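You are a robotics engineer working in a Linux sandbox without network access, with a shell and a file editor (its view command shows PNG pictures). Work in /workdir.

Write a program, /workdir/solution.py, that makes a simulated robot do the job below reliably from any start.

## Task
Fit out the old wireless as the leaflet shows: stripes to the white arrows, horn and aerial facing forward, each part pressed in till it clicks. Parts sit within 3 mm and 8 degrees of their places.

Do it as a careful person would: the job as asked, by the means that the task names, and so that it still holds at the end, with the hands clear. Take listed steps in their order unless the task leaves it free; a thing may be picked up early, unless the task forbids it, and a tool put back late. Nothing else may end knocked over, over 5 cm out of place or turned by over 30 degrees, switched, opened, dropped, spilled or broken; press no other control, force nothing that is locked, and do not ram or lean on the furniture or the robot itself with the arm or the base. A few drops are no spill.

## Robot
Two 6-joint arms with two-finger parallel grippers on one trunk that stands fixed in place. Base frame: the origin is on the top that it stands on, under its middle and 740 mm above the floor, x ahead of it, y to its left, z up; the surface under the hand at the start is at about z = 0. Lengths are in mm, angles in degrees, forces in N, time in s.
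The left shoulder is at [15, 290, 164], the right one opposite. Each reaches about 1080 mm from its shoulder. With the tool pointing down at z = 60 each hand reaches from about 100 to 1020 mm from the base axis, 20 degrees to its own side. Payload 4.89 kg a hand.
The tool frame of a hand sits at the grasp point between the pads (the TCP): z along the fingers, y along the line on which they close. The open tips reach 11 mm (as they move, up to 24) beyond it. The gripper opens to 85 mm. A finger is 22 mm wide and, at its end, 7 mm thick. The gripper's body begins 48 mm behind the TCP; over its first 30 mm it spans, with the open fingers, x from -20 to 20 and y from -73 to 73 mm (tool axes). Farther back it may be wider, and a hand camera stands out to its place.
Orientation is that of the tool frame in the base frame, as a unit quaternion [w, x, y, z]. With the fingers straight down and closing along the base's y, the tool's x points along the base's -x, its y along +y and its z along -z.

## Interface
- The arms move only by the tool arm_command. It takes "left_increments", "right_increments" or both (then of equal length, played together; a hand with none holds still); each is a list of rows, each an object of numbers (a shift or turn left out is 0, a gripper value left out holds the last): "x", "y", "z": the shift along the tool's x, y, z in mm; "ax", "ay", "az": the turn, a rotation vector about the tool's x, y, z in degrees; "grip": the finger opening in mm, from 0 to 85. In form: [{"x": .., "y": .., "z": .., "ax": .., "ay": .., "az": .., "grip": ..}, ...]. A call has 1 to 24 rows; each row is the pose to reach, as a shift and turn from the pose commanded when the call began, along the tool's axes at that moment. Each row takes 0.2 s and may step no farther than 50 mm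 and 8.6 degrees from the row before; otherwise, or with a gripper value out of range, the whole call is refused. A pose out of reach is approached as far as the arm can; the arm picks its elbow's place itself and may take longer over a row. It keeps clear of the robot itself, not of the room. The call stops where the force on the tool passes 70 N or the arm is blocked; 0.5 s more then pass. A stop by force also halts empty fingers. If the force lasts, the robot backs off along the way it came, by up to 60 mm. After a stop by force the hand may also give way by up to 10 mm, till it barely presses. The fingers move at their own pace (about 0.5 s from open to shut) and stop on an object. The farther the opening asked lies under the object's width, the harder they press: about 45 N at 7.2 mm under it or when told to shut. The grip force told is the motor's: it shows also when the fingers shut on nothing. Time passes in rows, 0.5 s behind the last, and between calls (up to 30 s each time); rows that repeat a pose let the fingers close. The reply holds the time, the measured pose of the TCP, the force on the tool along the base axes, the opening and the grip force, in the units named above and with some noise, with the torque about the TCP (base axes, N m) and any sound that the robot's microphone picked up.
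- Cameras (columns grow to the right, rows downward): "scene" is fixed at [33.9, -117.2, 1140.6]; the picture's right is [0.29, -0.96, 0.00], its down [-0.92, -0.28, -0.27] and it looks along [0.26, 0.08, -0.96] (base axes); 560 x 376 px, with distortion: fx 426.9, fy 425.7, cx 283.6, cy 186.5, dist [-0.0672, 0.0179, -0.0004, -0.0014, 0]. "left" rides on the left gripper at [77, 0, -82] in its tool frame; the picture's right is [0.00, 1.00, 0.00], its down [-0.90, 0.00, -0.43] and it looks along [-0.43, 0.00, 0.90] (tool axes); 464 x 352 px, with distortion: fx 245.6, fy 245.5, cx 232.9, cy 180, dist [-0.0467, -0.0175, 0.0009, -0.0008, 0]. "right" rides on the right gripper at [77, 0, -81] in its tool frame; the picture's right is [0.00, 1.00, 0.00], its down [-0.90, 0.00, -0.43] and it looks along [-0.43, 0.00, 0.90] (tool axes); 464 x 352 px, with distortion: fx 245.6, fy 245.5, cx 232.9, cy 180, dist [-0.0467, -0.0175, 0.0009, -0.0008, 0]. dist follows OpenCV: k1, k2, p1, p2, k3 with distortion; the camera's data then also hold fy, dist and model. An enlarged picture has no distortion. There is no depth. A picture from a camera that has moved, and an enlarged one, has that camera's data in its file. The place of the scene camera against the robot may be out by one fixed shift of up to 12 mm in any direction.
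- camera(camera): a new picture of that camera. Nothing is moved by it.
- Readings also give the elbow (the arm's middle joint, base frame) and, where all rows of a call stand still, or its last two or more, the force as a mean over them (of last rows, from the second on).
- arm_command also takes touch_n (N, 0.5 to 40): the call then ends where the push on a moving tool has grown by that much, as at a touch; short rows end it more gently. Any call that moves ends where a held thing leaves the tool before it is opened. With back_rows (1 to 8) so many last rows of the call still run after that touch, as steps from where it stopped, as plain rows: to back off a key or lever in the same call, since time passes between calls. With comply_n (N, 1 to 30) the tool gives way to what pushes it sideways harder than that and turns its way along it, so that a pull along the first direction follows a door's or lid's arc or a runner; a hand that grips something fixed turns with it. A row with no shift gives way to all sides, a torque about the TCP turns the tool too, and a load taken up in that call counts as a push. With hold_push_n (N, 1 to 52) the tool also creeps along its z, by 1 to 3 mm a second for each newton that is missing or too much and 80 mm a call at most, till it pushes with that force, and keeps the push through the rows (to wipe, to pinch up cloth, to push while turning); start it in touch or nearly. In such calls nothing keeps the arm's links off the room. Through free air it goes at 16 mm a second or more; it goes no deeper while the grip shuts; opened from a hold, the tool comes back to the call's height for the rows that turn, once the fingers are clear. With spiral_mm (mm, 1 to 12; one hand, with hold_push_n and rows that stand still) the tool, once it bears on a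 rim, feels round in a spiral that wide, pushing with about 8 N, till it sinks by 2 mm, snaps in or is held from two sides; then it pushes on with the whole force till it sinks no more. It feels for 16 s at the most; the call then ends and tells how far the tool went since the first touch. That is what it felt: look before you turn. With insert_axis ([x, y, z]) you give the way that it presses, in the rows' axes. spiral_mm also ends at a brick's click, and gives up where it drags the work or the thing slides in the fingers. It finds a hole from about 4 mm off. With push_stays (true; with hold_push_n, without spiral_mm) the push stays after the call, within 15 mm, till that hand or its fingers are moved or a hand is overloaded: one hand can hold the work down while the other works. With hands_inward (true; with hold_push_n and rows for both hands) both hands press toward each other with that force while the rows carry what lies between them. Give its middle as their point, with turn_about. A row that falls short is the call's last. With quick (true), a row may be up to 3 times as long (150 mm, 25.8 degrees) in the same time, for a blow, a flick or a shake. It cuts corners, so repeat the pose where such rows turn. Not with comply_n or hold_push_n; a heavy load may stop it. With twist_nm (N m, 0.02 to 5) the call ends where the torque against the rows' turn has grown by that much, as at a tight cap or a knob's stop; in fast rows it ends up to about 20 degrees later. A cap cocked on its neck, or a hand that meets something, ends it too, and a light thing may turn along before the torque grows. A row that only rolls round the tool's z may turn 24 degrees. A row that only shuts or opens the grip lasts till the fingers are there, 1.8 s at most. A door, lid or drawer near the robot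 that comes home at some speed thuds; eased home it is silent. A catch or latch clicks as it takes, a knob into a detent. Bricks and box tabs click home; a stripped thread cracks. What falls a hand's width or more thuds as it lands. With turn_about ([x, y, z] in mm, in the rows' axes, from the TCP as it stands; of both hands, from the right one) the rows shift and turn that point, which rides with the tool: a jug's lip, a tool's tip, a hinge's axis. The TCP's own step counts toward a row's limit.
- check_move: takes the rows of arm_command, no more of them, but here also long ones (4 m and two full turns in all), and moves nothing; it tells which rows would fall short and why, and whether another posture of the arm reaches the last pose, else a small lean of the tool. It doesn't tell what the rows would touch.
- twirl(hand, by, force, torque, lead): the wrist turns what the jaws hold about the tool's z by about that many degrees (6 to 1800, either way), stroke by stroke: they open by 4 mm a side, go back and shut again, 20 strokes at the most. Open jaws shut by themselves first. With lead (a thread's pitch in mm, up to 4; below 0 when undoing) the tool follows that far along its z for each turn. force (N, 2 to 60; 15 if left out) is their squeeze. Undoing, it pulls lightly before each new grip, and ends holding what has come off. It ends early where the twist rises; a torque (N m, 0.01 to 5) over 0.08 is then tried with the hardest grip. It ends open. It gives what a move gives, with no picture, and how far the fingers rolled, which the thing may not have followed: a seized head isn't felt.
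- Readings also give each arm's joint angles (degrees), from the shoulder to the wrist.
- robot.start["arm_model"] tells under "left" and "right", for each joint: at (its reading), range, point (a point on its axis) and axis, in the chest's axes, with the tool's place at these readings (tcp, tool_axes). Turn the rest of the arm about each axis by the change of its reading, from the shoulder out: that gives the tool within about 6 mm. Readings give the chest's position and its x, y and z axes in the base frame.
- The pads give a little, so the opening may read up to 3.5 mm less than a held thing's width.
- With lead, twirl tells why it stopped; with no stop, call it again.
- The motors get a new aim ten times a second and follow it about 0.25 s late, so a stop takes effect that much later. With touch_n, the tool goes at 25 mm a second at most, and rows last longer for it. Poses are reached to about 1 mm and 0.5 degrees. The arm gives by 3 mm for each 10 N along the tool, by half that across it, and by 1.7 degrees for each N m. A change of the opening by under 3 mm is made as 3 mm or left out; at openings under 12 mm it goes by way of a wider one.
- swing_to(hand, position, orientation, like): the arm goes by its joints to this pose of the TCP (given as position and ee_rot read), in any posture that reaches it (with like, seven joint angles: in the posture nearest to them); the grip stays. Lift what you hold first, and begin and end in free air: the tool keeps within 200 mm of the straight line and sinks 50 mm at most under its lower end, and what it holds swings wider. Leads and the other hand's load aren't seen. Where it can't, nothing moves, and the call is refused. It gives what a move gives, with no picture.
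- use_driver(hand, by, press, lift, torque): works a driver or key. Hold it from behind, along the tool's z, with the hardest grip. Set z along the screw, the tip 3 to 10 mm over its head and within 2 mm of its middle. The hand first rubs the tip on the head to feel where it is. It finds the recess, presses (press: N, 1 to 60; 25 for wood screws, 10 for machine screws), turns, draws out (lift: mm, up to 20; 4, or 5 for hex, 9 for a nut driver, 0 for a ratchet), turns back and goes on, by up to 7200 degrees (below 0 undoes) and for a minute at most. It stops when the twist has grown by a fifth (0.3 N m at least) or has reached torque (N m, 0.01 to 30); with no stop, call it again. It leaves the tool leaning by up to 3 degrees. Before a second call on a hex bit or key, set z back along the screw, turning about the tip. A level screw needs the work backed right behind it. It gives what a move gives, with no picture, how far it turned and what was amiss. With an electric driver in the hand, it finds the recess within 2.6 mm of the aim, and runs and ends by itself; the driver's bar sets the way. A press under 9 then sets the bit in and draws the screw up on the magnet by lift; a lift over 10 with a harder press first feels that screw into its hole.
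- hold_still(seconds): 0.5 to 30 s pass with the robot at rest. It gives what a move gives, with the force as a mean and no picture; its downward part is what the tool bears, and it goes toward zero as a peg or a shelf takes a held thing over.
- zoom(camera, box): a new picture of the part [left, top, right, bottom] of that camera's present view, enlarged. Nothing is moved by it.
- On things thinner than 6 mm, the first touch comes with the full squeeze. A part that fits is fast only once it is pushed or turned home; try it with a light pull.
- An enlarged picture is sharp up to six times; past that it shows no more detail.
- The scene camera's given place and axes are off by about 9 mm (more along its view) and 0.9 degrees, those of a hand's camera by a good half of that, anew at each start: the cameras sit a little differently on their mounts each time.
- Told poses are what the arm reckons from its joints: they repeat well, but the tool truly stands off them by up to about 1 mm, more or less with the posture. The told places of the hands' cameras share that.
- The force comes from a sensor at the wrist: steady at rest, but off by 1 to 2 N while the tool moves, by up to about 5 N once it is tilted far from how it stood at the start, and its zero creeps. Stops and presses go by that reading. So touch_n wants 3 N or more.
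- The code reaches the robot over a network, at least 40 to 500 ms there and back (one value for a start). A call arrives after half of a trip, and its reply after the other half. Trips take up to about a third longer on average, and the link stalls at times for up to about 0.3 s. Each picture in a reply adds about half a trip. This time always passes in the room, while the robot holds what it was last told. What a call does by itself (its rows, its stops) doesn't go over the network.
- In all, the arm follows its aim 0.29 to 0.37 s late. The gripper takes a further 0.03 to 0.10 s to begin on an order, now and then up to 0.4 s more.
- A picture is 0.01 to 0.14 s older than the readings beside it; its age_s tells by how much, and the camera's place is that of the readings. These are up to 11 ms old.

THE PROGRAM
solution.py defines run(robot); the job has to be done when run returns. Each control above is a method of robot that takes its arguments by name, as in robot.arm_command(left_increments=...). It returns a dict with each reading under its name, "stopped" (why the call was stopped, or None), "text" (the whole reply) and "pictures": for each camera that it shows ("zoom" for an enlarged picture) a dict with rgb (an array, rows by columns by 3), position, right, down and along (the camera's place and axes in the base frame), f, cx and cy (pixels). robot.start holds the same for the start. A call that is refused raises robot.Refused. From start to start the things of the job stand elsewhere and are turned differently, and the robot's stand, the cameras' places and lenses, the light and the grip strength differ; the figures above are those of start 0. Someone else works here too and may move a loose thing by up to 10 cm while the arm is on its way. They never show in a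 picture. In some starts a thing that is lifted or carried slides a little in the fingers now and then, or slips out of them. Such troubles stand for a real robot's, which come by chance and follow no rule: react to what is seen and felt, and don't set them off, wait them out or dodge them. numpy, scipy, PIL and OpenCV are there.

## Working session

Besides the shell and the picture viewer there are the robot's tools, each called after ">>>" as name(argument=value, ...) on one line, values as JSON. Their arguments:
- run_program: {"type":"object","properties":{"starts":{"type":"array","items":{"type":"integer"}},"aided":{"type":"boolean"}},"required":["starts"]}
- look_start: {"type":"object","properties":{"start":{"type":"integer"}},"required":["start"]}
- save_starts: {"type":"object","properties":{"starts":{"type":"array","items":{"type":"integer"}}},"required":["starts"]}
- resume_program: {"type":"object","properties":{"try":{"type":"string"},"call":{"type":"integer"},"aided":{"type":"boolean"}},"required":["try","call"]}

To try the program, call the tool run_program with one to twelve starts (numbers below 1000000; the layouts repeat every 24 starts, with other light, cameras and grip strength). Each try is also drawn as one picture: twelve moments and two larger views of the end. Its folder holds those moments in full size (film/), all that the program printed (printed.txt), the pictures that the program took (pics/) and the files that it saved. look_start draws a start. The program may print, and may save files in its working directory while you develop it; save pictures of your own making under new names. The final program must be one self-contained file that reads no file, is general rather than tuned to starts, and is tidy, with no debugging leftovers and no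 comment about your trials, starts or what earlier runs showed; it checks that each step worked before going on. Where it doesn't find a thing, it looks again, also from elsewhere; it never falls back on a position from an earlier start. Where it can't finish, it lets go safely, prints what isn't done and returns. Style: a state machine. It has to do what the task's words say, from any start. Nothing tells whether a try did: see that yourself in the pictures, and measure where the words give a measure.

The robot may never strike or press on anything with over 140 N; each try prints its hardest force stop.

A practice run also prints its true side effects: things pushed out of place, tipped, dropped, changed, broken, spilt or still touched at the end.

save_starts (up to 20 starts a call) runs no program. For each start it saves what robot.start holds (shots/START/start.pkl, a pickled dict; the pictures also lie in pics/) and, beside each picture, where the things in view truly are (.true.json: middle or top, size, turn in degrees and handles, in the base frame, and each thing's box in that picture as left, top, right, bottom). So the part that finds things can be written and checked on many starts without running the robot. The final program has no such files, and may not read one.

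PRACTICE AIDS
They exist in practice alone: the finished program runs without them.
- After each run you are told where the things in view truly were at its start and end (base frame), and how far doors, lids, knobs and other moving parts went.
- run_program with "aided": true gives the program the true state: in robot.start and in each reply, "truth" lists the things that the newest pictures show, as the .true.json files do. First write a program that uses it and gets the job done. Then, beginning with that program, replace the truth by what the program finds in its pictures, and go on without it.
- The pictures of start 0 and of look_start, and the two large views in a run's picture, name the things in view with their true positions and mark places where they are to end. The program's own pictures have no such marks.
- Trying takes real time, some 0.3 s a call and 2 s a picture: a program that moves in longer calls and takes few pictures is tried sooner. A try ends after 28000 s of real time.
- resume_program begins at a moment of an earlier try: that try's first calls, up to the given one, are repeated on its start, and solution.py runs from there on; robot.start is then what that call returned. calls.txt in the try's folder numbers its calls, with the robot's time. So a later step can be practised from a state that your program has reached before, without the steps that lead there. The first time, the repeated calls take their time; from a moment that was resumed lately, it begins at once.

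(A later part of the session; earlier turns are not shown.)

```bash
cd /workdir; ls; wc -l src/*.py; cat build.py; cat ed.py
```

```text
a.txt
aer.npy
allg.pkl
allq.pkl
b.txt
b1.py
body.py
build.py
cal0.pkl
cal1.pkl
cl.py
col.npy
dbg.py
dev.py
ed.py
ev.py
horn0.pkl
labels.pkl
lib0.py
mont.py
mv.py
o.png
o2.png
offline.py
old
pics
pr.py
probe.pkl
probe.py
prof
rec.py
rec_old.py
robotfit.pkl
runs
sb.py
shots
sol019.py
solution.py
src
src_bak1
src_bak2
src_bak3
src_bak4
src_bak5
src_bak6
src_bak7
start0
stripes.pkl
t1.py
t10.py
t11.py
t12.py
t13.py
t14.py
t15.py
t16.py
t17.py
t18.py
t19.py
t2.py
t20.py
t21.py
t22.py
t23.py
t24.py
t25.py
t26.py
t27.py
t28.py
t29.py
t3.py
t30.py
t31.py
t32.py
t33.py
t34.py
t35.py
t36.py
t37.py
t38.py
t39.py
t4.py
t40.py
t41.py
t42.py
t43.py
t44.py
t45.py
t46.py
t47.py
t48.py
t49.py
t5.py
t50.py
t51.py
t52.py
t53.py
t54.py
t55.py
t56.py
t57.py
t58.py
t59.py
t6.py
t60.py
t61.py
t62.py
t63.py
t64.py
t65.py
t66.py
t67.py
t68.py
t69.py
t7.py
t70.py
t71.py
t72.py
t73.py
t8.py
t9.py
v
x1.py
    97 src/a_geom.py
   172 src/b_shape.py
    87 src/c_models.py
    89 src/c_parts.py
   138 src/d_view.py
   269 src/e_find.py
    68 src/e_fit.py
   114 src/f_set.py
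   122 src/g_arm.py
   185 src/h_world.py
   213 src/i_rig.py
    58 src/j_calib.py
   317 src/k_plan.py
   205 src/l_sight.py
   496 src/m_job.py
  2630 total
# build.py [files] [resume=runs/X:N] [NAME=value]
import glob,sys,pickle,base64,zlib
src=''.join(open(f).read() for f in sorted(glob.glob('src/*.py')))
for extra in sys.argv[1:]:
    if extra.startswith('resume='):
        d,n=extra[7:].split(':'); S=pickle.load(open(d+'/states.pkl','rb'))[int(n)]; print('resume at',n,S['state'])
        src+=f'\nRESUME_N={n}\nRESUME={base64.b64encode(zlib.compress(pickle.dumps(S)))!r}\n'
    elif '=' in extra: src+='\n'+extra+'\n'
    else: src+='\n\n'+open(extra).read()
open('solution.py','w').write(src); compile(src,'solution.py','exec'); print(len(src.split('\n')),'lines')
def sub(f,a,b,n=1):
    p='/workdir/src/'+f+'.py' if '.' not in f else '/workdir/'+f; s=open(p).read(); assert a in s,(f,a[:60]); assert n==0 or s.count(a)==n,(f,s.count(a),a[:60]); open(p,'w').write(s.replace(a,b))
def between(f,a,b,new):
    p='/workdir/src/'+f+'.py'; s=open(p).read(); i=s.index(a); j=s.index(b,i) if b else len(s); open(p,'w').write(s[:i]+new+s[j:])
```

```bash
cd /workdir; cat src/m_job.py
```

```text
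# ---------------------------------------------------------------- the job

SETBACKS = 14
STEPS_A_PART = 240
AWKWARD = 7.5
ENTERED = 9.3
PRESSES = (30.0, 52.0)
LONG_LEVER = 95.0
PECKS = [(1.3, bearing) for bearing in (0, 60, -60, 120, -120, 180)] + [(2.5, bearing) for bearing in range(0, 360, 40)]


class Fitter:
    """The state machine: each state is a method that does one step, checks it and gives the next state."""

    def __init__(self, robot):
        self.parts, self.boards, self.cloths = list_parts(), list_boards(), Cloths()
        self.set = Thing("set", set_shape())
        self.leaflet = Thing("leaflet", leaflet_shape(620), np.eye(4))
        self.unseen = Thing("unseen", unseen_shape(212), np.eye(4), opaque=False)
        self.world = World([self.set, self.leaflet, self.unseen, *self.boards, *self.parts, self.cloths])
        self.rig = Rig(robot, self.world)
        self.sight = Sight(self.rig, self.set, self.cloths)
        self.part = self.grasp = self.meeting = self.stirred = None
        self.setbacks = self.steps = self.handovers = self.fumbles = 0
        self.measured, self.shunned = False, []

    def run(self):
        state = self.find_set
        while state:
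            state = self.step(state)

    def step(self, state):
        """Runs one state; after a setback, gives the state that deals with it."""
        self.steps += 1
        try:
            following = state()
        except (Setback, self.rig.robot.Refused) as trouble:
            print(f"{self.part.name if self.part else 'The wireless'}: {trouble}")
            (self.part or self).setbacks += 1
            remedy = self.untangle if isinstance(trouble, Jam) else self.recover
            following = {self.give_up: self.lower, self.lower: self.finish, self.finish: self.report}.get(state, remedy if self.part else state)
        worn_out = (self.part or self).setbacks > SETBACKS or self.steps > STEPS_A_PART
        return self.give_up if worn_out and following not in (self.release, self.lower, self.finish, self.report, None) else following

    @property
    def carrier(self):
        return next((hand for hand in self.rig.hands if hand.load), None)

    @property
    def due(self):
        """The parts of the leaflet's first open step."""
        open_parts = [part for part in self.parts if part.seat is None]
        return [part for part in open_parts if part.step == open_parts[0].step]

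    def seats(self):
        """The poses in which the part may sit in the first of its sockets that is free; none before its turn."""
        taken = [part.seat for part in self.parts if part.seat is not None]
        free = [seat for seat in self.part.seats if all(gap(seat, other)[0] > 5 for other in taken)]
        return [self.set.place @ seat for seat in free if gap(seat, free[0])[0] < 5 and self.part in self.due]

    def seat(self):
        return min(self.seats(), key=lambda seat: gap(seat, self.grasp.seat)[1])

    def map_cloths(self, views):
        self.cloths.update(views, self.parts, [self.set, self.leaflet, *self.boards])

    # -- finding

    def find_set(self):
        self.set.place = calibrate(self.rig, locate_set(self.rig))
        return self.survey

    def survey(self):
        """Finds the boards, then the tall parts, and then the others."""
        views = self.sight.sweep(CELLS)
        search_boards(views, self.boards, self.world)
        if any(board.place is None for board in self.boards):
            raise Setback("a board is not to be seen")
        self.leaflet.shape, self.leaflet.place = leaflet_shape(245), shift(y=self.boards[1].place[1, 3])
        self.map_cloths(views)
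        for kinds, top in ((("horn", "aerial"), 212), (("coil", "valve", "knob"), 112)):
            self.unseen.shape = unseen_shape(top)
            for count in (6, 16):
                missing = [part for kind in kinds for part in self.parts if part.kind == kind and part.place is None]
                if missing and count > 6:
                    views += self.sight.sweep(CELLS, 1, 320)
                for part in sorted(missing, key=lambda part: part.name == "radio valve"):
                    self.sight.find(part, views, count=count)
        self.map_cloths(views)
        self.unseen.place = None
        return self.choose

    def choose(self):
        """Takes up a part of the leaflet's first open step."""
        self.part = min(self.due, key=lambda part: part.setbacks + (part.place is None), default=None)
        if not self.part:
            return self.finish
        if self.stirred is not None:
            return self.review
        return self.seek if self.part.place is None else self.examine

    def review(self):
        """Looks again at what lies round a spot where things may have been stirred."""
        point, self.stirred = self.stirred, None
        views = self.sight.sweep_round(point)
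        for part in self.parts:
            if part.seat is None and part.place is not None and np.linalg.norm((part.middle - point)[:2]) < 130:
                place, quality = rematch(part, part.place, views, self.world.standing([part]), (6, 3.5, 2.5))
                if quality > SURE:
                    part.place = place
                else:
                    self.sight.find(part, views, part.middle[:2] - 120, part.middle[:2] + 120)
        self.map_cloths(views)
        return self.choose

    def seek(self):
        """Looks for the part where it was last, and then all over the table."""
        part, sight = self.part, self.sight
        if not any(sight.find_round(part, sight.sweep_round(point), point, 190) for point in part.traces[::-1][:2]):
            views = sight.sweep(CELLS + FAR_CELLS)
            search_boards(views, self.boards, self.world)
            cells = sorted(CELLS + FAR_CELLS, key=lambda cell: sum(np.linalg.norm(cell - trace) for trace in part.traces[-1:]))
            if not any(sight.find_round(part, views, cell, 135, 0.16) for cell in cells) and not sight.find(part, views, top=130.0, count=16):
                part.setbacks += 2
                raise Setback("it is not to be seen")
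        return self.examine

    def examine(self):
        """Measures the part from close by and plans how to take it."""
        part = self.part
        place, quality = self.sight.study(part, part.place)
        if quality < PROBABLE:
            part.lose()
            return self.seek
        if part.kind == "valve":
            place = self.sight.seek_stripe(part, place, self.sight.close_views, self.rig.hands)
        if part.kind == "aerial" and place[0, 1] < 0:
            # Its two faces are alike; the one toward the robot counts as its front.
            place = place @ turn(Z, 180)
        part.place = place
        self.grasp = plan_pick(self.world, self.rig.hands, part, place, self.seats(), self.shunned)
        return self.pick if self.grasp and (self.grasp.cost < AWKWARD or part.setbacks > 1) else self.push

    # -- taking

    def push(self):
        """Pushes a part that is hemmed in out into the open."""
        plan = plan_push(self.world, self.rig.hands, self.part, self.cloths)
        if not plan or self.part.setbacks % 4 == 3:
            return self.pick if self.grasp else self.make_room
        hand, begin, end, drags = plan
        self.rig.grip(hand, 0)
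        self.rig.travel(hand, shift(z=STANDOFF) @ begin, [begin, end])
        self.last_look(hand)
        self.stirred = self.part.middle
        if drags:
            if self.rig.glide(hand, shift(z=-4) @ begin, 4, touch_n=3) and gap(hand.tool, begin)[0] < 6:
                self.rig.glide(hand, shift(*(end - begin)[:3, 3]) @ hand.tool, 3, hold_push_n=5)
        elif not self.rig.glide(hand, begin, 5, touch_n=6):
            self.rig.glide(hand, end, 4, touch_n=8)
            self.rig.glide(hand, blend(hand.tool, begin, 0.1), 4, touch_n=10)
        self.part.place = shift(*(hand.tool - begin)[:3, 3] * (0.9, 0.9, 0)) @ self.part.place
        self.rig.glide(hand, shift(z=STANDOFF) @ hand.tool, 8, touch_n=15)
        raise Setback("it had to be pushed clear first")

    def make_room(self):
        """Takes away a part that hems this one in; failing that, lets the fingers shove in beside it."""
        part, hands = self.part, self.rig.hands
        loose = [other for other in self.parts if other is not part and other.seat is None and other.place is not None]
        hindrance = find_hindrance(self.world, hands, part, loose) if part in self.due and part.setbacks < 6 else None
        if hindrance:
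            part.setbacks += 1
            self.part = hindrance
            return self.examine
        for depth in (1, 3, 7, 15):
            with self.world.giving_way([*loose, self.cloths], depth, 1.0):
                self.grasp = plan_pick(self.world, hands, part, part.place, self.seats(), self.shunned)
            if self.grasp:
                return self.pick
        raise Setback("the fingers have no room round it")

    def last_look(self, hand):
        """Makes sure, with the camera of the hand that is about to touch it, that the part still lies there."""
        part, others = self.part, self.world.standing([self.part])
        views = [self.sight.own_view(hand, part, part.place), *self.sight.close_views]
        place, _ = match(part, part.place, views, others, (4, 2.5, 1.5), wobbles=[0.1] + [0.9 if v.hand is hand else 1.6 for v in views[1:]])
        if match(part, place, views[:1], others, (2,))[1] < LIKELY or np.linalg.norm(apply(place, part.shape.middle) - part.middle) > 5:
            raise Setback("it is no longer where it was")
        part.place = surfaced(part, place, self.world)

    def close_on(self, grasp, place):
        """Brings the open hand round the part at this place and shuts it; gives how the part then sits in it."""
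        hand, site = grasp.hand, grasp.site
        goal = grasp.tool(place)
        self.part.unsettle()
        self.rig.glide(hand, grasp.tool(place, 42), 6, touch_n=8)
        self.rig.glide(hand, goal, 5, touch_n=7)
        if gap(hand.tool, goal)[0] < 2.8:
            self.rig.grip(hand, site.width - 14)
            if self.rig.holds(hand, site):
                hold = inv(hand.tool) @ place
                return shift(y=-apply(hold, site.at)[1]) @ hold
            self.rig.grip(hand, grasp.opening)
        self.shunned.append(goal)
        self.rig.glide(hand, hand.tool @ shift(*grasp.way * STANDOFF), 6, touch_n=20)
        raise Setback("the fingers did not get hold of it")

    def pick(self):
        part, grasp, hand = self.part, self.grasp, self.grasp.hand
        goal = grasp.tool(part.place)
        self.rig.grip(hand, grasp.opening)
        self.rig.travel(hand, grasp.tool(part.place, STANDOFF), [goal, shift(z=STANDOFF) @ goal])
        self.last_look(hand)
        self.stirred, place = part.middle, part.place
        hand.hold = self.close_on(grasp, place)
        if self.rig.glide(hand, shift(z=STANDOFF) @ hand.tool, 6, touch_n=40):
            self.let_go(hand, grasp.way)
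            raise Setback("it did not come up with the hand")
        hand.load, hand.site, self.handovers, self.fumbles = part, grasp.site, 0, 0
        part.lose()
        self.rig.check_load(hand)
        if grasp.cost < AWKWARD and part in self.due:
            self.stirred = None
        return self.inspect if part in self.due else self.set_aside

    def let_go(self, hand, way, spare=RELEASE):
        """Opens the fingers a little and draws them back along a way in the tool's frame."""
        self.rig.grip(hand, hand.width + 1 + spare)
        self.rig.glide(hand, hand.tool @ shift(*way * STANDOFF), 6, touch_n=20)

    def set_aside(self):
        self.put_down(self.carrier)
        return self.choose

    def inspect(self):
        """Sees whether the part sits in the hand as it should."""
        hand, part, self.measured = self.carrier, self.part, False
        quality = self.sight.track(hand, [self.sight.own_view(hand, part, hand.tool @ hand.hold)])
        return self.decide if quality > PROBABLE and part.doubt < UNKNOWN else self.scrutinise

    def scrutinise(self):
        """Holds the part out, and measures it with both cameras; a valve is turned till its stripe shows."""
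        hand, part, sight = self.carrier, self.part, self.sight
        for _ in range(3 if hand.site.firm else 1):
            self.hold_out(hand)
            views = [sight.own_view(hand, part, hand.tool @ hand.hold)]
            views.append(sight.side_view(hand, views))
            if sight.track(hand, views) < PROBABLE:
                views.append(sight.side_view(hand, views))
                if sight.track(hand, views) < LIKELY:
                    return self.lay_down
            if part.doubt:
                hand.hold = inv(hand.tool) @ sight.seek_stripe(part, hand.tool @ hand.hold, views, [hand.other])
            if not part.doubt:
                break
        self.measured = True
        return self.decide

    def hold_out(self, hand):
        """Holds the load over the middle of the table, with its front where the other camera can see it."""
        tools = MEETINGS[(MEETINGS[:, 2, 3] < 310) & (MEETINGS[:, 2, 2] < -0.3)]
        q, ok = hand.arm.joints(tools)
        costs = np.abs(q - hand.q) @ JOINT_MM / 600 + (tools @ hand.hold)[:, :3, 1] @ unit(Z - hand.other.arm.side * Y) + 9 * ~ok
        best = np.argsort(costs)[:60]
        for k in best[self.world.clearance(hand, q[best], hand.other.arm.tucked) > TRAVEL_GAP][:1]:
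            self.rig.travel(hand, tools[k])

    def decide(self):
        """Settles which hand sets the part in."""
        hand = self.carrier
        self.grasp, self.meeting = plan_carry(self.world, self.part, Grasp(hand, hand.site, hand.hold), self.seats(), HANDOVER_COST * (1 + 2 * self.handovers))
        if not self.grasp:
            return self.lay_down
        return self.carry if self.grasp.hand is hand else self.hand_over

    def hand_over(self):
        part, giver, grasp, taker = self.part, self.carrier, self.grasp, self.grasp.hand
        planned = giver.hold
        self.rig.grip(taker, grasp.opening)
        self.rig.travel(giver, self.meeting @ inv(planned), [self.meeting @ inv(planned) @ shift(z=-STANDOFF)])
        self.rig.travel(taker, grasp.tool(giver.tool @ planned, STANDOFF + 15))
        views = [self.sight.own_view(hand, part, giver.tool @ planned) for hand in (giver, taker)]
        if self.sight.track(giver, views) < LIKELY:
            raise Setback("it cannot be made out in the hand")
        place = match(part, giver.tool @ giver.hold, views, (), (4, 2.5, 1.5), sway=(3, 3, 3, 0.3, 0.3, 0.01), wobbles=(2.0, 0.15))[0]
        far, wide = gap(giver.hold @ inv(grasp.hold), planned @ inv(grasp.hold))
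        if far > 12 or wide > 12 or (far > 1.5 and not crossings(part, Grasp(giver, giver.site, giver.hold), [grasp])):
            return self.decide
        hold = self.close_on(grasp, place)
        taker.load, taker.site, taker.hold, giver.load = part, grasp.site, hold, None
        self.handovers += 1
        self.rig.grip(giver, giver.site.width + 9)
        self.rig.glide(giver, giver.tool @ shift(z=-STANDOFF - 15), 7, touch_n=15)
        self.rig.check_load(taker)
        return self.inspect

    # -- setting in

    def hover(self, hand, height=HOVER):
        return shift(z=self.part.plunge + height) @ self.seat() @ inv(hand.hold)

    def carry(self):
        """Brings the part over its socket, by way of a look at the set from higher up."""
        hand = self.carrier
        q, ok = hand.arm.joints(self.hover(hand, 100))
        if gap(hand.tool, self.hover(hand))[0] > 60:
            if ok[0] and self.world.clearance(hand, q, hand.other.arm.tucked)[0] > 5:
                self.rig.travel(hand, self.hover(hand, 100), [self.hover(hand)])
            if not self.sight.follow_set(hand):
                self.sight.relocate_set()
            if not np.less(gap(self.seat(), self.grasp.seat), (8, 5)).all():
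                return self.decide
        self.rig.travel(hand, self.hover(hand), [self.seat() @ inv(hand.hold)])
        return self.align

    def align(self):
        """Measures the part against the set's marks as it hangs over its socket.

        Where the other camera can't get a look at it there, it has to have been measured elsewhere."""
        hand, part, sight = self.carrier, self.part, self.sight
        own_marks = sight.follow_set(hand)
        views = [sight.own_view(hand, part, hand.tool @ hand.hold)]
        with suppress(Jam):
            for front in (0.7, 4.0):
                views.append(sight.side_view(hand, views, front))
                quality = sight.track(hand, views, 0.004)
                if quality > PROBABLE and not part.doubt and not hand.site.toll:
                    break
        if len(views) == 1:
            if not self.measured:
                return self.scrutinise
            quality = sight.track(hand, views)
        self.rig.check_load(hand)
        if quality < LIKELY or part.doubt:
            raise Setback("it cannot be made out in the hand")
        if not own_marks and not any(view.corrected for view in views):
            sight.relocate_set()
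        return self.press if np.less(gap(hand.tool, self.hover(hand)), (6, 6)).all() else self.decide

    def height(self, hand):
        """How far the load is above its seat; endless if it has slid off beside its socket."""
        x, y, z = (inv(self.seat()) @ hand.tool @ hand.hold)[:3, 3]
        return z if np.hypot(x, y) < 6 and z > -5 else np.inf

    def bear_down(self, hand, newtons, rows, **options):
        """Presses the load down along its socket."""
        self.rig.command(hand, rows, hold_push_n=newtons, insert_axis=(-hand.tool[2, :3]).tolist(), **options)

    def press_hard(self, hand):
        """Presses ever harder till there is a click, and eases off again."""
        for newtons in PRESSES:
            self.bear_down(hand, newtons, [{}] * 6)
            if self.rig.clicks:
                break
        self.bear_down(hand, 2.0, [{}] * 6)

    def peck(self, hand, home):
        """Dips a long load, which would only swing in a spiral, at spots round its aim; first where the rim has steered it."""
        drift = heading((hand.tool - home)[:3, 3])
        for radius, bearing in PECKS:
            aim = shift(*radius * slant(drift + bearing, 90)) @ home
            self.rig.glide(hand, shift(z=self.part.plunge + 4) @ aim, 3)
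            self.rig.glide(hand, shift(z=-1) @ aim, 2, touch_n=5)
            self.rig.check_load(hand)
            if self.height(hand) < self.part.plunge - 5:
                return
        raise Setback("its socket is not to be felt")

    def press(self):
        """Lowers the part into its socket and presses till it clicks."""
        hand, part = self.carrier, self.part
        home = self.seat() @ inv(hand.hold)
        self.rig.make_way(hand, hand.arm.joints(np.array([home, home @ shift(*self.grasp.way * STANDOFF)]))[0])
        self.rig.glide(hand, shift(z=part.plunge + 5) @ home, 4, touch_n=8)
        self.rig.clicks = 0
        self.rig.glide(hand, shift(z=-1) @ home, 3, touch_n=5)
        if self.height(hand) > part.plunge + 6:
            raise Setback("something is in its way")
        if self.height(hand) > part.plunge - 5 and np.linalg.norm(hand.hold[:3, 3]) > LONG_LEVER:
            self.peck(hand, home)
        if self.height(hand) > ENTERED:
            self.bear_down(hand, 25.0, [{}] * 3, spiral_mm=4.0)
        if not self.rig.clicks and self.height(hand) < ENTERED:
            self.press_hard(hand)
        if not self.rig.clicks and self.height(hand) > 4:
            raise Setback("it did not go into its socket")
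        return self.release

    def release(self):
        hand, part = self.carrier, self.part
        part.place = self.seat()
        part.seat, hand.load, self.world.reserve = inv(self.set.place) @ part.place, None, 0.0
        self.let_go(hand, self.grasp.way)
        return self.check

    def check(self):
        """Makes sure that the part has stayed in its socket."""
        part, others = self.part, self.world.standing([self.part])

        def seated(views):
            place, quality = match(part, part.place, views, others, (3, 1.5), sway=(2, 2, 2, 2, 2, 0.01 if part.kind == "valve" else 5))
            return quality * (np.linalg.norm(apply(place, part.shape.middle) - part.middle) < 4 and gap(place, part.place)[1] < 8)

        if seated([self.sight.own_view(self.grasp.hand, part, part.place)]) < PROBABLE:
            place, quality = self.sight.study(part, part.place)
            if seated(self.sight.close_views) < max(LIKELY, quality - 0.15):
                part.seat, part.place = None, place
                raise Setback("it does not sit right in its socket")
        if not self.rig.clicks:
            return self.thumb
        self.steps = 0
        return self.choose

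    def thumb(self):
        """Presses a part that stands in its socket, but has not clicked, from above with shut fingers."""
        part = self.part
        seat, part.seat = part.seat, None
        hand, touch = plan_thumb(self.world, self.rig.hands, part)
        self.rig.grip(hand, 0)
        self.rig.travel(hand, shift(z=STANDOFF) @ touch, [touch])
        self.rig.glide(hand, shift(z=-5) @ touch, 4, touch_n=5)
        if gap(hand.tool, touch)[0] < 8:
            self.press_hard(hand)
        self.rig.glide(hand, shift(z=STANDOFF) @ hand.tool, 8, touch_n=20)
        if not self.rig.clicks:
            raise Setback("it did not click home")
        part.seat, self.steps = seat, 0
        return self.choose

    # -- setbacks and the end

    def untangle(self):
        self.rig.rest_arms()
        return self.recover

    def recover(self):
        """Draws the hands clear, and goes on with the part that is held or else afresh."""
        self.rig.wait()
        self.part.unsettle()
        hand = self.carrier
        if hand and not (hand.squeeze > 8 and hand.width > 3):
            self.part.traces.append(apply(hand.tool @ hand.hold, self.part.shape.middle))
            hand.load = hand = None
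        for each in self.rig.hands:
            if self.world.room(place_balls(each.tool[None], each.end_balls()))[0] < 8:
                self.rig.glide(each, shift(z=35) @ each.tool, 6, touch_n=40)
        if not hand:
            return self.choose
        hand.site.toll += 1
        self.fumbles += 1
        return self.scrutinise if self.rig.holds(hand, hand.site) and self.fumbles % 4 else self.lay_down

    def put_down(self, hand):
        """Lays the hand's load on a bare spot of the table."""
        part, goal = hand.load, plan_rest(self.world, hand, self.boards)
        if goal is None:
            raise Setback("there is no room to lay it down")
        hand.site = Site(hand.site.at, hand.site.axis, hand.width + 1)
        self.rig.travel(hand, shift(z=STANDOFF) @ goal, [goal])
        self.rig.glide(hand, goal, 4, touch_n=4)
        part.place, hand.load = hand.tool @ hand.hold, None
        self.let_go(hand, hand.tool[2, :3], 11)

    def lay_down(self):
        self.put_down(self.carrier)
        raise Setback("it had to be laid down to be taken anew")

    def give_up(self):
        """Lays down what is held."""
        if self.carrier:
            self.hold_out(self.carrier)
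            self.put_down(self.carrier)
        return self.finish

    def lower(self):
        """Sets down straight below what could not be laid in a better place."""
        hand = self.carrier
        if hand:
            self.rig.glide(hand, shift(z=-hand.tool[2, 3]) @ hand.tool, 4, touch_n=4)
            hand.load = None
            self.let_go(hand, -Z, 20)
        return self.finish

    def finish(self):
        self.rig.rest_arms()
        return self.report

    def report(self):
        missing = [part.name for part in self.parts if part.seat is None]
        print("Not fitted: " + ", ".join(missing) if missing else "The wireless is fitted out.")


def run(robot):
    Fitter(robot).run()
```

```bash
cd /workdir; cat src/e_find.py src/e_fit.py
```

```text
# ---------------------------------------------------------------- finding things

TABLE = ((110, -580), (730, 600))


def gather(views, grid, response, mask=lambda view: view.open):
    """The mean of a response computed from each view, over the views that see each grid point, and their number."""
    points = grid.reshape(-1, 3)
    total, count = np.zeros((2, len(points)), np.float32)
    for view in views:
        values, weights = response(view), mask(view)
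        for first in range(0, len(points), 100000):
            pixels = view.pixels(points[first:first + 100000])
            seen = np.flatnonzero(view.shows(pixels))
            cells = view.at(pixels[seen])
            total[first + seen] += values[cells] * weights[cells]
            count[first + seen] += weights[cells]
    return (total / (count + 0.5)).reshape(grid.shape[:-1]), count.reshape(grid.shape[:-1])


def spot_keys(views, key, low, high, known):
    """Points within a box where the views agree on a patch of the key's colour and size, best first.

    A very small patch is a line on a pale ground. What shows where known things are counts for little."""
    colour, _, radius = key
    step = 3.0 if radius < 8 else 5.0
    grid = np.stack([level_grid(low, high, z, step) for z in np.arange(low[2], high[2], 1.5 * step)]).astype(np.float32)

    def response(view):
        size, odds = radius * view.f / (view.eye[2] - 40), view.chance(colour)
        if radius > 18:
            odds = cv2.morphologyEx(odds, cv2.MORPH_CLOSE, np.ones((int(1.3 * size) | 1,) * 2))
        patch, around = cv2.GaussianBlur(odds, (0, 0), 0.6 * size), (int(6 * size) | 1,) * 2
        if radius < 8:
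            pale = cv2.GaussianBlur(view.chance("cream", "board", "wood") + odds, (0, 0), size)
            return 1.5 * (patch - 2 * cv2.blur(odds, around)) * np.clip(2.5 * pale - 1.2, 0, 1)
        return patch - 0.8 * cv2.blur(odds, around)

    score = gather(views, grid, response, lambda view: 0.2 * view.open + 0.8 * view.beside(known))[0]
    peaks = (score == ndimage.maximum_filter(score, (9, *[int(2.2 * max(radius, 8) / step) | 1] * 2))) & (score > 0.03)
    return grid[peaks][np.argsort(-score[peaks])].astype(float)


def cover(shape, places, views):
    """For each of a stack of places, how well the views show each of the shape's colours there, from 0 to 1."""
    points, colours, firsts, sights, weights = shape.looks
    points = np.float32(points @ places[:, :3, :3].transpose(0, 2, 1) + places[:, None, :3, 3])
    found, whole = 0.0, 1e-6
    for view in views:
        pixels = view.pixels(points)
        weight = weights[(np.einsum("nji,nj->ni", places[:, :3, :3], view.eye - points[:, 0]) @ sights.T).argmax(1)]
        seen = view.shows(pixels) * view.open[view.at(pixels)]
        found += np.add.reduceat(weight * np.where(seen, np.minimum(view.share(pixels, colours) / 0.6, 1), 0.25), firsts, 1)
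        whole += np.add.reduceat(weight, firsts, 1)
    say = np.sqrt(whole)
    return np.exp((say * np.log(found / whole + 0.08)).sum(1) / say.sum(1)) - 0.08 - np.maximum(-points[..., 2].min(1) - 3, 0) / 30


def improve(shape, key, places, views, dice, spreads):
    """Random search from a stack of places for the best cover; gives the better ones with their scores."""
    _, key_at, radius = key
    places = places @ shift(*key_at)
    for spread in spreads:
        jitter = dice.normal(0, spread, (len(places), 12, 6)) * ([0.35 * radius + 2] * 3 + [0.14] * 3)
        jitter[:, 0] = 0
        tries = np.repeat(places[:, None], 12, 1)
        tries[..., :3, :3] = Rotation.from_rotvec(jitter[..., 3:].reshape(-1, 3)).as_matrix().reshape(-1, 12, 3, 3) @ tries[..., :3, :3]
        tries[..., :3, 3] += jitter[..., :3]
        scores = cover(shape, tries.reshape(-1, 4, 4) @ shift(*-np.array(key_at)), views).reshape(-1, 12)
        best = np.argsort(-scores.max(1))[:10]
        places, scores = tries[best, scores[best].argmax(1)], scores[best].max(1)
    return places @ shift(*-np.array(key_at)), scores


def showing(views, point, count=4):
    """The views that show a point best."""
    def rating(view):
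        pixel = view.pixels(point)
        return np.minimum(pixel, view.size - pixel).min() * max(view.depth(point), 0) / view.f * view.open[view.at(pixel)]

    return [view for view in sorted(views, key=rating, reverse=True)[:count] if rating(view) > 3]


def match(part, place, views, blockers, reaches, **options):
    """Fits a part to the views; gives its place and how sure that is, from 0 to 1."""
    options.setdefault("sway", (12, 12, 12, 15, 15, 0.01 if part.kind == "valve" else 15))
    place, edges = fit(part.shape, place, views, blockers, reaches, **options)
    return place, edges * np.sqrt(max(agreement(part.shape, place, views, blockers), 0))


def rematch(part, place, views, blockers, reaches, **options):
    """Like match, but a part that suits the views poorly is also tried turned about each of its round ends."""
    place, quality = match(part, place, views, blockers, reaches, **options)
    for first, end in product((0, 12), part.round_ends):
        if 0.1 < quality < 0.6:
            fits = [match(part, place @ end @ turn(Z, a) @ inv(end), views, blockers, (14, 10, 6, 4), **options) for a in range(first, 360, 24)]
            fits = [match(part, at, views, blockers, (8, 5, 3, 2, 1.5), **options) for at, _ in sorted(fits, key=lambda f: -f[1])[:3]]
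            place, quality = max([(place, quality), *fits], key=lambda f: f[1])
    return place, quality


def agreement(shape, place, views, blockers):
    """How well the views show each of the shape's colours where it faces them, and no blue all round it too."""
    points, normals = apply(place, shape.skin_at), shape.skin_normal @ place[:3, :3].T
    found, whole, beside = np.zeros(len(COLOURS)), np.zeros(len(COLOURS)), [np.zeros(8)]
    for view in views:
        facing = (unit(view.eye - points) * normals).sum(1)
        i = np.flatnonzero(facing > 0.3)
        i = i[unhidden(view, points[i], [(shape, place), *blockers])]
        weight, share = facing[i] ** 3 * shape.skin_area[i], view.share(view.pixels(points[i]), shape.skin_colour[i])
        found += np.bincount(shape.skin_colour[i], weight * np.minimum(share / 0.4, 1), len(COLOURS))
        whole += np.bincount(shape.skin_colour[i], weight, len(COLOURS))
        i = np.flatnonzero((np.abs(facing) < 0.25) & (shape.skin_colour == COLOURS.index("blue")))
        beside.append(np.minimum(view.share(view.pixels(points[i] + 6 * normals[i]), shape.skin_colour[i]) / 0.4, 1))
    weight, apart = np.minimum(whole, 40 * len(views)), np.clip((0.8 - np.concatenate(beside).mean()) / 0.45, 0.1, 1)
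    return apart * np.exp(weight @ np.log(found / (whole + 1e-6) + 0.02) / weight.sum()) if weight.sum() else 0.0


def at_rest(part, place, world):
    """How well the part could lie at this place, neither in mid-air nor inside the furniture nor in another's stead, up to 1."""
    middles = [thing.middle for thing in world.things if isinstance(thing, Part) and thing.place is not None and thing is not part]
    if any(np.linalg.norm(apply(place, part.shape.middle) - middle) < 16 for middle in middles):
        return 0.0
    balls = place_balls(place[None], part.balls)
    above = world.room(balls, [part])[0]
    inside = -world.room(balls[:, part.balls[:, 2] > part.plunge], [t for t in world.things if isinstance(t, Part) or not t.opaque])[0]
    return np.clip(1 - max(above - 10, inside - 7, 0) / 12, 0.3, 1)


def surfaced(part, place, world):
    """The place of a lying valve, tipped and raised as little as it takes to be no longer sunk into the furniture."""
    if part.kind != "valve" or angle(place[:3, 2], Z) < 45:
        return place
    base, level = shift(*apply(place, part.keys[0][1])), unit(np.cross(place[:3, 2], Z))
    tips, lifts = np.mgrid[-4:13:1.0, 0:3.1:0.5].reshape(2, -1)
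    places = np.array([shift(z=lift) @ base @ turn(level, tip) @ inv(base) @ place for tip, lift in zip(tips, lifts)])
    skin = np.c_[part.shape.skin_at, np.zeros(len(part.shape.skin_at))][part.shape.skin_at[:, 2] > 11]
    sunk = -world.room(place_balls(places, skin), [t for t in world.things if isinstance(t, Part) or not t.opaque])
    return places[np.argmin((tips / 5) ** 2 + (lifts / 1.5) ** 2 + (np.maximum(sunk - 0.4, 0) / 0.5) ** 2)]


def key_leads(part, key, views, world, low, high, count):
    """For the best patches of the key's colour in a box: the views that show each, and a few places for the part there."""
    yaws, leads, starts = np.array([turn(Z, yaw) for yaw in range(0, 360, 5 if part.kind == "aerial" else 15)]), [], []
    turns = np.concatenate([yaws @ inv(frame(up, X + 2 * Y + 3 * Z)) for up in part.ups]) @ shift(*-np.array(key[1]))
    spots = spot_keys(views, key, low, high, [t for t in world.things if t is not part and (isinstance(t, Part) or t.name == "leaflet")])
    spots = spots[world.room(np.c_[spots, np.full(len(spots), 2 * part.shape.reach)][:, None]) < 0]
    ranks = np.arange(len(spots), dtype=float)
    for thing in world.things:
        if thing.place is not None and thing is not part and (thing.opaque or isinstance(thing, Cloths)):
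            inside = thing.shape.distance(apply(inv(thing.place), spots)) < (2 if isinstance(thing, Part) else -3)
            ranks[inside] += np.inf if thing.opaque else 40
    for spot in spots[np.argsort(ranks)[:min(3 * count, np.isfinite(ranks).sum())]]:
        near, places = showing(views, spot), shift(*spot) @ turns
        if near:
            places, scores = improve(part.shape, key, places[np.argsort(-cover(part.shape, places, near))[:20]], near, world.dice, (1.0,))
            leads.append((scores[0] + 0.3 * 0.75 ** len(leads), places, near))
    for _, places, near in sorted(leads, key=lambda lead: -lead[0])[:count]:
        places, scores = improve(part.shape, key, places, near, world.dice, (0.8, 0.5, 0.3, 0.15))
        places = [p for k, p in enumerate(places) if scores[k] > max(0.1, scores[0] - 0.15) and (gap(places[:k], p)[1] > 30).all()][:3]
        if part.kind == "knob" and places:
            places.append(places[0] @ shift(*key[1]) @ turn(Z, 180) @ shift(*-np.array(key[1])))
        starts.append((near, places))
    return starts


def search(part, views, world, low=TABLE[0], high=TABLE[1], top=60.0, count=6):
    """The likely places of a part like this one in a region, with how sure each is, best first."""
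    others, yaws = world.standing([part]), np.array([turn(Z, yaw) for yaw in range(0, 360, 15)])
    starts = [start for key in part.keys for start in key_leads(part, key, views, world, (*low, 12), (*high, top + part.shape.reach), count)]
    for board in world.things:
        for kind, foot in board.holes if board.place is not None else ():
            places = board.place @ shift(*foot) @ (yaws[:1] if kind in ("coil", "valve") else yaws)
            near = showing(views, apply(places[0], part.shape.middle))
            if kind == part.kind and near and ((places[0, :2, 3] > low) & (places[0, :2, 3] < high)).all():
                starts.append((near, places[np.argsort(-cover(part.shape, places, near))[:2]]))
    found = [(*max((match(part, p, near, others, (6, 3.5, 2.5)) for p in places), key=lambda f: f[1]), near) for near, places in starts if len(places)]
    found.sort(key=lambda f: -f[1])
    for k, (place, quality, near) in enumerate(found[:4] if part.round_ends else ()):
        found[k] = *max((place, quality), (match if k > 1 else rematch)(part, place, near, others, (12, 8, 5, 3.5, 2.5)), key=lambda f: f[1]), near
    return sorted(((place, quality * at_rest(part, place, world)) for place, quality, _ in found), key=lambda f: -f[1])


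def search_boards(views, boards, world):
    """Places the boards where the views show their pale rectangles."""
    grid = level_grid((0, -700), (640, 700), 12, 5.0)
    pale = gather(views, grid, lambda view: view.chance("board", "wood", "cream"))[0] * (grid[..., 0] < 540)
    cells, scores = level_grid((-200, -200), (201, 201), 0, 5.0), []
    for yaw in range(0, 180, 4):
        beyond = (np.abs(apply(turn(Z, -yaw), cells))[..., :2] - (115, 140)).max(-1)
        scores.append(cv2.filter2D(pale, -1, np.float32((beyond < 0) - 1.5 * ((beyond > 0) & (beyond < 18))), borderType=cv2.BORDER_CONSTANT))
    scores, fits = np.array(scores), []
    for _ in boards:
        k, row, column = np.unravel_index(scores.argmax(), scores.shape)
        at = grid[row, column] * (1, 1, 0)
        scores[:, np.linalg.norm(grid - at, axis=-1) < 230] = -np.inf
        near = [view for view in views if view.shows(view.pixels(at), -150)]
        fits.append([max((fit(board.shape, shift(*at) @ turn(Z, 4 * k + half), near, world.standing(boards), (14, 7, 3), (30, 30, 0.1, 0.02, 0.02, 10))
                          for half in (0, 180)), key=lambda f: f[1]) for board in boards])
    if fits[0][0][1] + fits[1][1][1] < fits[0][1][1] + fits[1][0][1]:
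        fits.reverse()
    for k, board in enumerate(boards):
        board.place = fits[k][k][0] if fits[k][k][1] > 0.3 else board.place


class Cloths(Thing):
    """What else lies on the table, taken to be soft: the room that no view shows to be bare."""

    CELL = 5.0

    def __init__(self):
        super().__init__("cloths", None, opaque=False)
        self.grid = np.stack([level_grid(*TABLE, z, self.CELL) for z in np.arange(5, 70, self.CELL)]).astype(np.float32)
        self.filled = np.zeros(self.grid.shape[:-1], bool)

    def update(self, views, parts, furniture):
        bare, count = gather(views, self.grid, lambda view: cv2.blur(view.chance("table", "brown", "board", "wood", "black"), (7, 7)), lambda view: view.beside(parts))
        self.filled = np.where(count > 1, bare < 0.27, self.filled)
        for thing in furniture:
            self.filled[:, thing.shape.distance(apply(inv(thing.place), self.grid[0])) < 4] = False
        filled = np.logical_and.accumulate(self.filled | np.roll(self.filled, -2, 0), 0) & self.filled
        patches = ndimage.label(ndimage.binary_opening(filled[2], np.ones((4, 4))))[0]
        large = (np.bincount(patches.ravel()) * self.CELL ** 2 > 2500)[patches] & (patches > 0)
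        points = self.grid[filled & ndimage.binary_dilation(large)]
        self.shape, self.place = (Heap(points, self.CELL), np.eye(4)) if len(points) > 50 else (None, None)

    def beside(self, part, place):
        """The shape and place of what lies close beside the part, in a list that may be empty."""
        points = np.zeros((0, 3)) if self.place is None else self.shape.points
        far = part.shape.distance(apply(inv(place), points))
        points = points[(far > 10) & (far < 70)]
        return [(Heap(points, self.CELL), np.eye(4))] if len(points) > 50 else []


AROUND = np.arange(0, 360, 2)


def base_bands(view, place, blockers):
    """Round a valve's base: how pale it is, and how squarely the view sees it there (0 where it doesn't)."""
    normals = slant(AROUND - 90, 90)
    points = apply(place, 13.3 * normals + np.arange(20.0, 35.0, 2)[:, None, None] * Z)
    facing = (unit(view.eye - points[3]) * (normals @ place[:3, :3].T)).sum(1)
    seen = unhidden(view, points.reshape(-1, 3), blockers).reshape(points.shape[:2]) & (facing > 0.1)
    pale = np.ma.masked_array(sample(view.tone, view.pixels(points))[..., 2], ~seen)
    weight = np.where(seen.sum(0) >= 3, facing, 0)
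    pale = np.ma.median(pale, 0).filled(0)
    return pale - (np.percentile(pale[weight > 0], 35) if weight.any() else 0), weight


def find_stripe(shape, place, views, blockers, within=180):
    """The valve's place turned so that its front lies on the white stripe, how clear the stripe is, and how well each side was seen."""
    total, whole, worst = np.zeros(len(AROUND)), np.full(len(AROUND), 0.05), np.full(len(AROUND), 9.0)
    for view in views:
        seen = fit(shape, place, [view], blockers, (3.5, 2, 1.2), (2.5, 2.5, 2.5, 0.7, 0.7, 0.01), place @ shift(z=26))[0]
        pale, weight = base_bands(view, seen, [(shape, seen), *blockers])
        inner = np.sort([np.roll(pale, k) for k in range(-3, 4)], 0)[:4].mean(0)
        sides = [np.where(np.roll(weight, 8 * s) > 0.15, np.mean([np.roll(pale, k * s) for k in (7, 8, 9)], 0), 0) for s in (-1, 1)]
        # The stripe has sharp edges, unlike a gleam on the base.
        steep = np.max([(np.roll(pale, k * s) - np.roll(pale, (k + 2) * s)) * (np.roll(weight, (k + 2) * s) > 0) for s in (-1, 1) for k in range(1, 6)], 0)
        score = (inner - 0.7 * np.maximum(*sides) - 0.3 * np.minimum(*sides)) * np.clip((steep - 0.15) / 0.4, 0, 1)
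        weight = np.maximum(weight - 0.25, 0) * (np.roll(weight, 3) * np.roll(weight, -3) > 0)
        total, whole = total + weight * score, whole + weight
        worst = np.minimum(worst, np.where(weight > 0.25, ndimage.maximum_filter1d(score, 9, mode="wrap"), 9))
    score = np.minimum(total / whole, 2 * worst)
    best = np.where(np.abs(wrap(AROUND)) <= within, score, -9).argmax()
    near = np.maximum(np.roll(score, 5 - best)[:11] - 0.5 * score[best], 1e-6)
    return place @ turn(Z, AROUND[best] + 2 * (near @ np.arange(-5, 6)) / near.sum()), score[best], np.roll(whole, -best)


# ---------------------------------------------------------------- fitting a shape to pictures

STEPS = np.linspace(-1, 1, 41)


def edge_profiles(view, shape, place, blockers, reach):
    """Along a line across each visible edge point: how much each step looks like that edge."""
    points, normals, lengths, colours, rim = outline(view, shape, place, blockers)
    scale = view.f / view.depth(points)
    pixels = view.pixels(points)[:, None] + normals[:, None] * (scale[:, None] * STEPS * reach)[..., None]
    across = normals[:, None] * np.maximum(0.8, scale * reach / 30)[:, None, None]
    contrast, askew = (np.linalg.norm(sample(view.tone, pixels + d) - sample(view.tone, pixels - d), axis=-1) for d in (across, across[..., ::-1] * (1, -1)))
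    contrast = np.maximum(contrast - 0.8 * askew, 0)
    strength = contrast ** 2 / (contrast + 0.12)
    depth = normals[:, None] * np.maximum(2.2, scale * 0.3 * reach)[:, None, None]
    inner, outer = (view.share(pixels + side * depth, colours[:, None]) for side in (-1, 1))
    like = np.minimum(strength, 0.35) ** 2 * strength * np.where(rim[:, None], (0.05 + inner) * (1.15 - outer), 1.0)
    like = like / (like.max(1, keepdims=True, initial=0) + 1e-5)
    # A mirror shows its surroundings at its rim, so only a slender piece of one has a sure outline.
    local = apply(inv(place), points)
    mirror = (colours == COLOURS.index("steel")) & (np.hypot(local[:, 0], local[:, 1]) > 10.5)
    lengths = lengths * np.where(mirror, 0.04, np.where(rim, 1.0, 0.6))
    outward = unit(np.cross(view.rays(view.pixels(points)), np.cross(normals @ view.place[:3, :2].T, view.place[:3, 2])))
    outward *= np.sign(((outward @ view.place[:3, :2]) * normals).sum(1))[:, None]
    return points, outward, lengths, like, strength


def fit(shape, place, views, blockers=(), reaches=(6, 3, 1.5), sway=(30, 30, 30, 30, 30, 30), about=None, anchor=None, wobbles=None):
    """The place at which the shape's edges lie on those in the views, and the share of them that does.

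    It may differ from the anchor by about sway (mm and degrees, in the frame about); each view may be off by its wobble."""
    anchor = place if anchor is None else anchor
    about = anchor @ shift(*shape.middle) if about is None else about
    wobbles = np.full(len(views), 0.7) if wobbles is None else np.asarray(wobbles, float)
    prior = 1 / np.r_[np.array(sway) * np.r_[1, 1, 1, np.radians([1, 1, 1])], np.repeat(wobbles, 3)] ** 2
    offsets = np.zeros((len(views), 3))
    for reach in reaches:
        rows, likes, weights = [], [], []
        for k, view in enumerate(views):
            points, outward, lengths, like, _ = edge_profiles(view, shape, shift(*offsets[k]) @ place, blockers, reach)
            local, row = outward @ about[:3, :3], np.zeros((len(points), len(prior)))
            row[:, :6] = np.c_[local, np.cross(apply(inv(about), points), local)]
            row[:, 6 + 3 * k:9 + 3 * k] = outward
            rows.append(row), likes.append(like), weights.append(lengths)
        rows, likes, weights = map(np.concatenate, (rows, likes, weights))
        so_far = inv(about) @ place @ inv(anchor) @ about
        so_far = np.r_[so_far[:3, 3], Rotation.from_matrix(so_far[:3, :3]).as_rotvec(), offsets.ravel()]
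        x = np.zeros(len(prior))
        for spread in np.geomspace(0.7, 0.18, 10) * reach:
            odds = likes * np.exp(-0.5 * ((STEPS * reach - (rows @ x)[:, None]) / spread) ** 2)
            total = odds.sum(1) + 1e-9
            trust = weights * total / (total + 0.3) / (12 * (0.1 + spread ** 2))
            x = np.linalg.solve(rows.T @ (rows * trust[:, None]) + np.diag(prior), rows.T @ (trust * (odds @ STEPS) * reach / total) - prior * so_far)
        place, offsets = rigid(about @ nudge(x) @ inv(about) @ place), offsets + x[6:].reshape(-1, 3)
    return place, support(shape, [shift(*offset) @ place for offset in offsets], views, blockers)


def support(shape, places, views, blockers=()):
    """The share of the shape's visible edges that the views bear out."""
    found, whole = 0.0, 40.0
    for view, place in zip(views, places):
        _, _, lengths, like, strength = edge_profiles(view, shape, place, blockers, 3.0)
        near = np.abs(STEPS) * 3 < 0.4 + 0.6 * view.depth(apply(place, shape.middle)) / view.f
        found += lengths @ (np.sqrt(like) * np.minimum(strength / 0.06, 1))[:, near].max(1, initial=0)
        whole += lengths.sum()
    return found / whole
```

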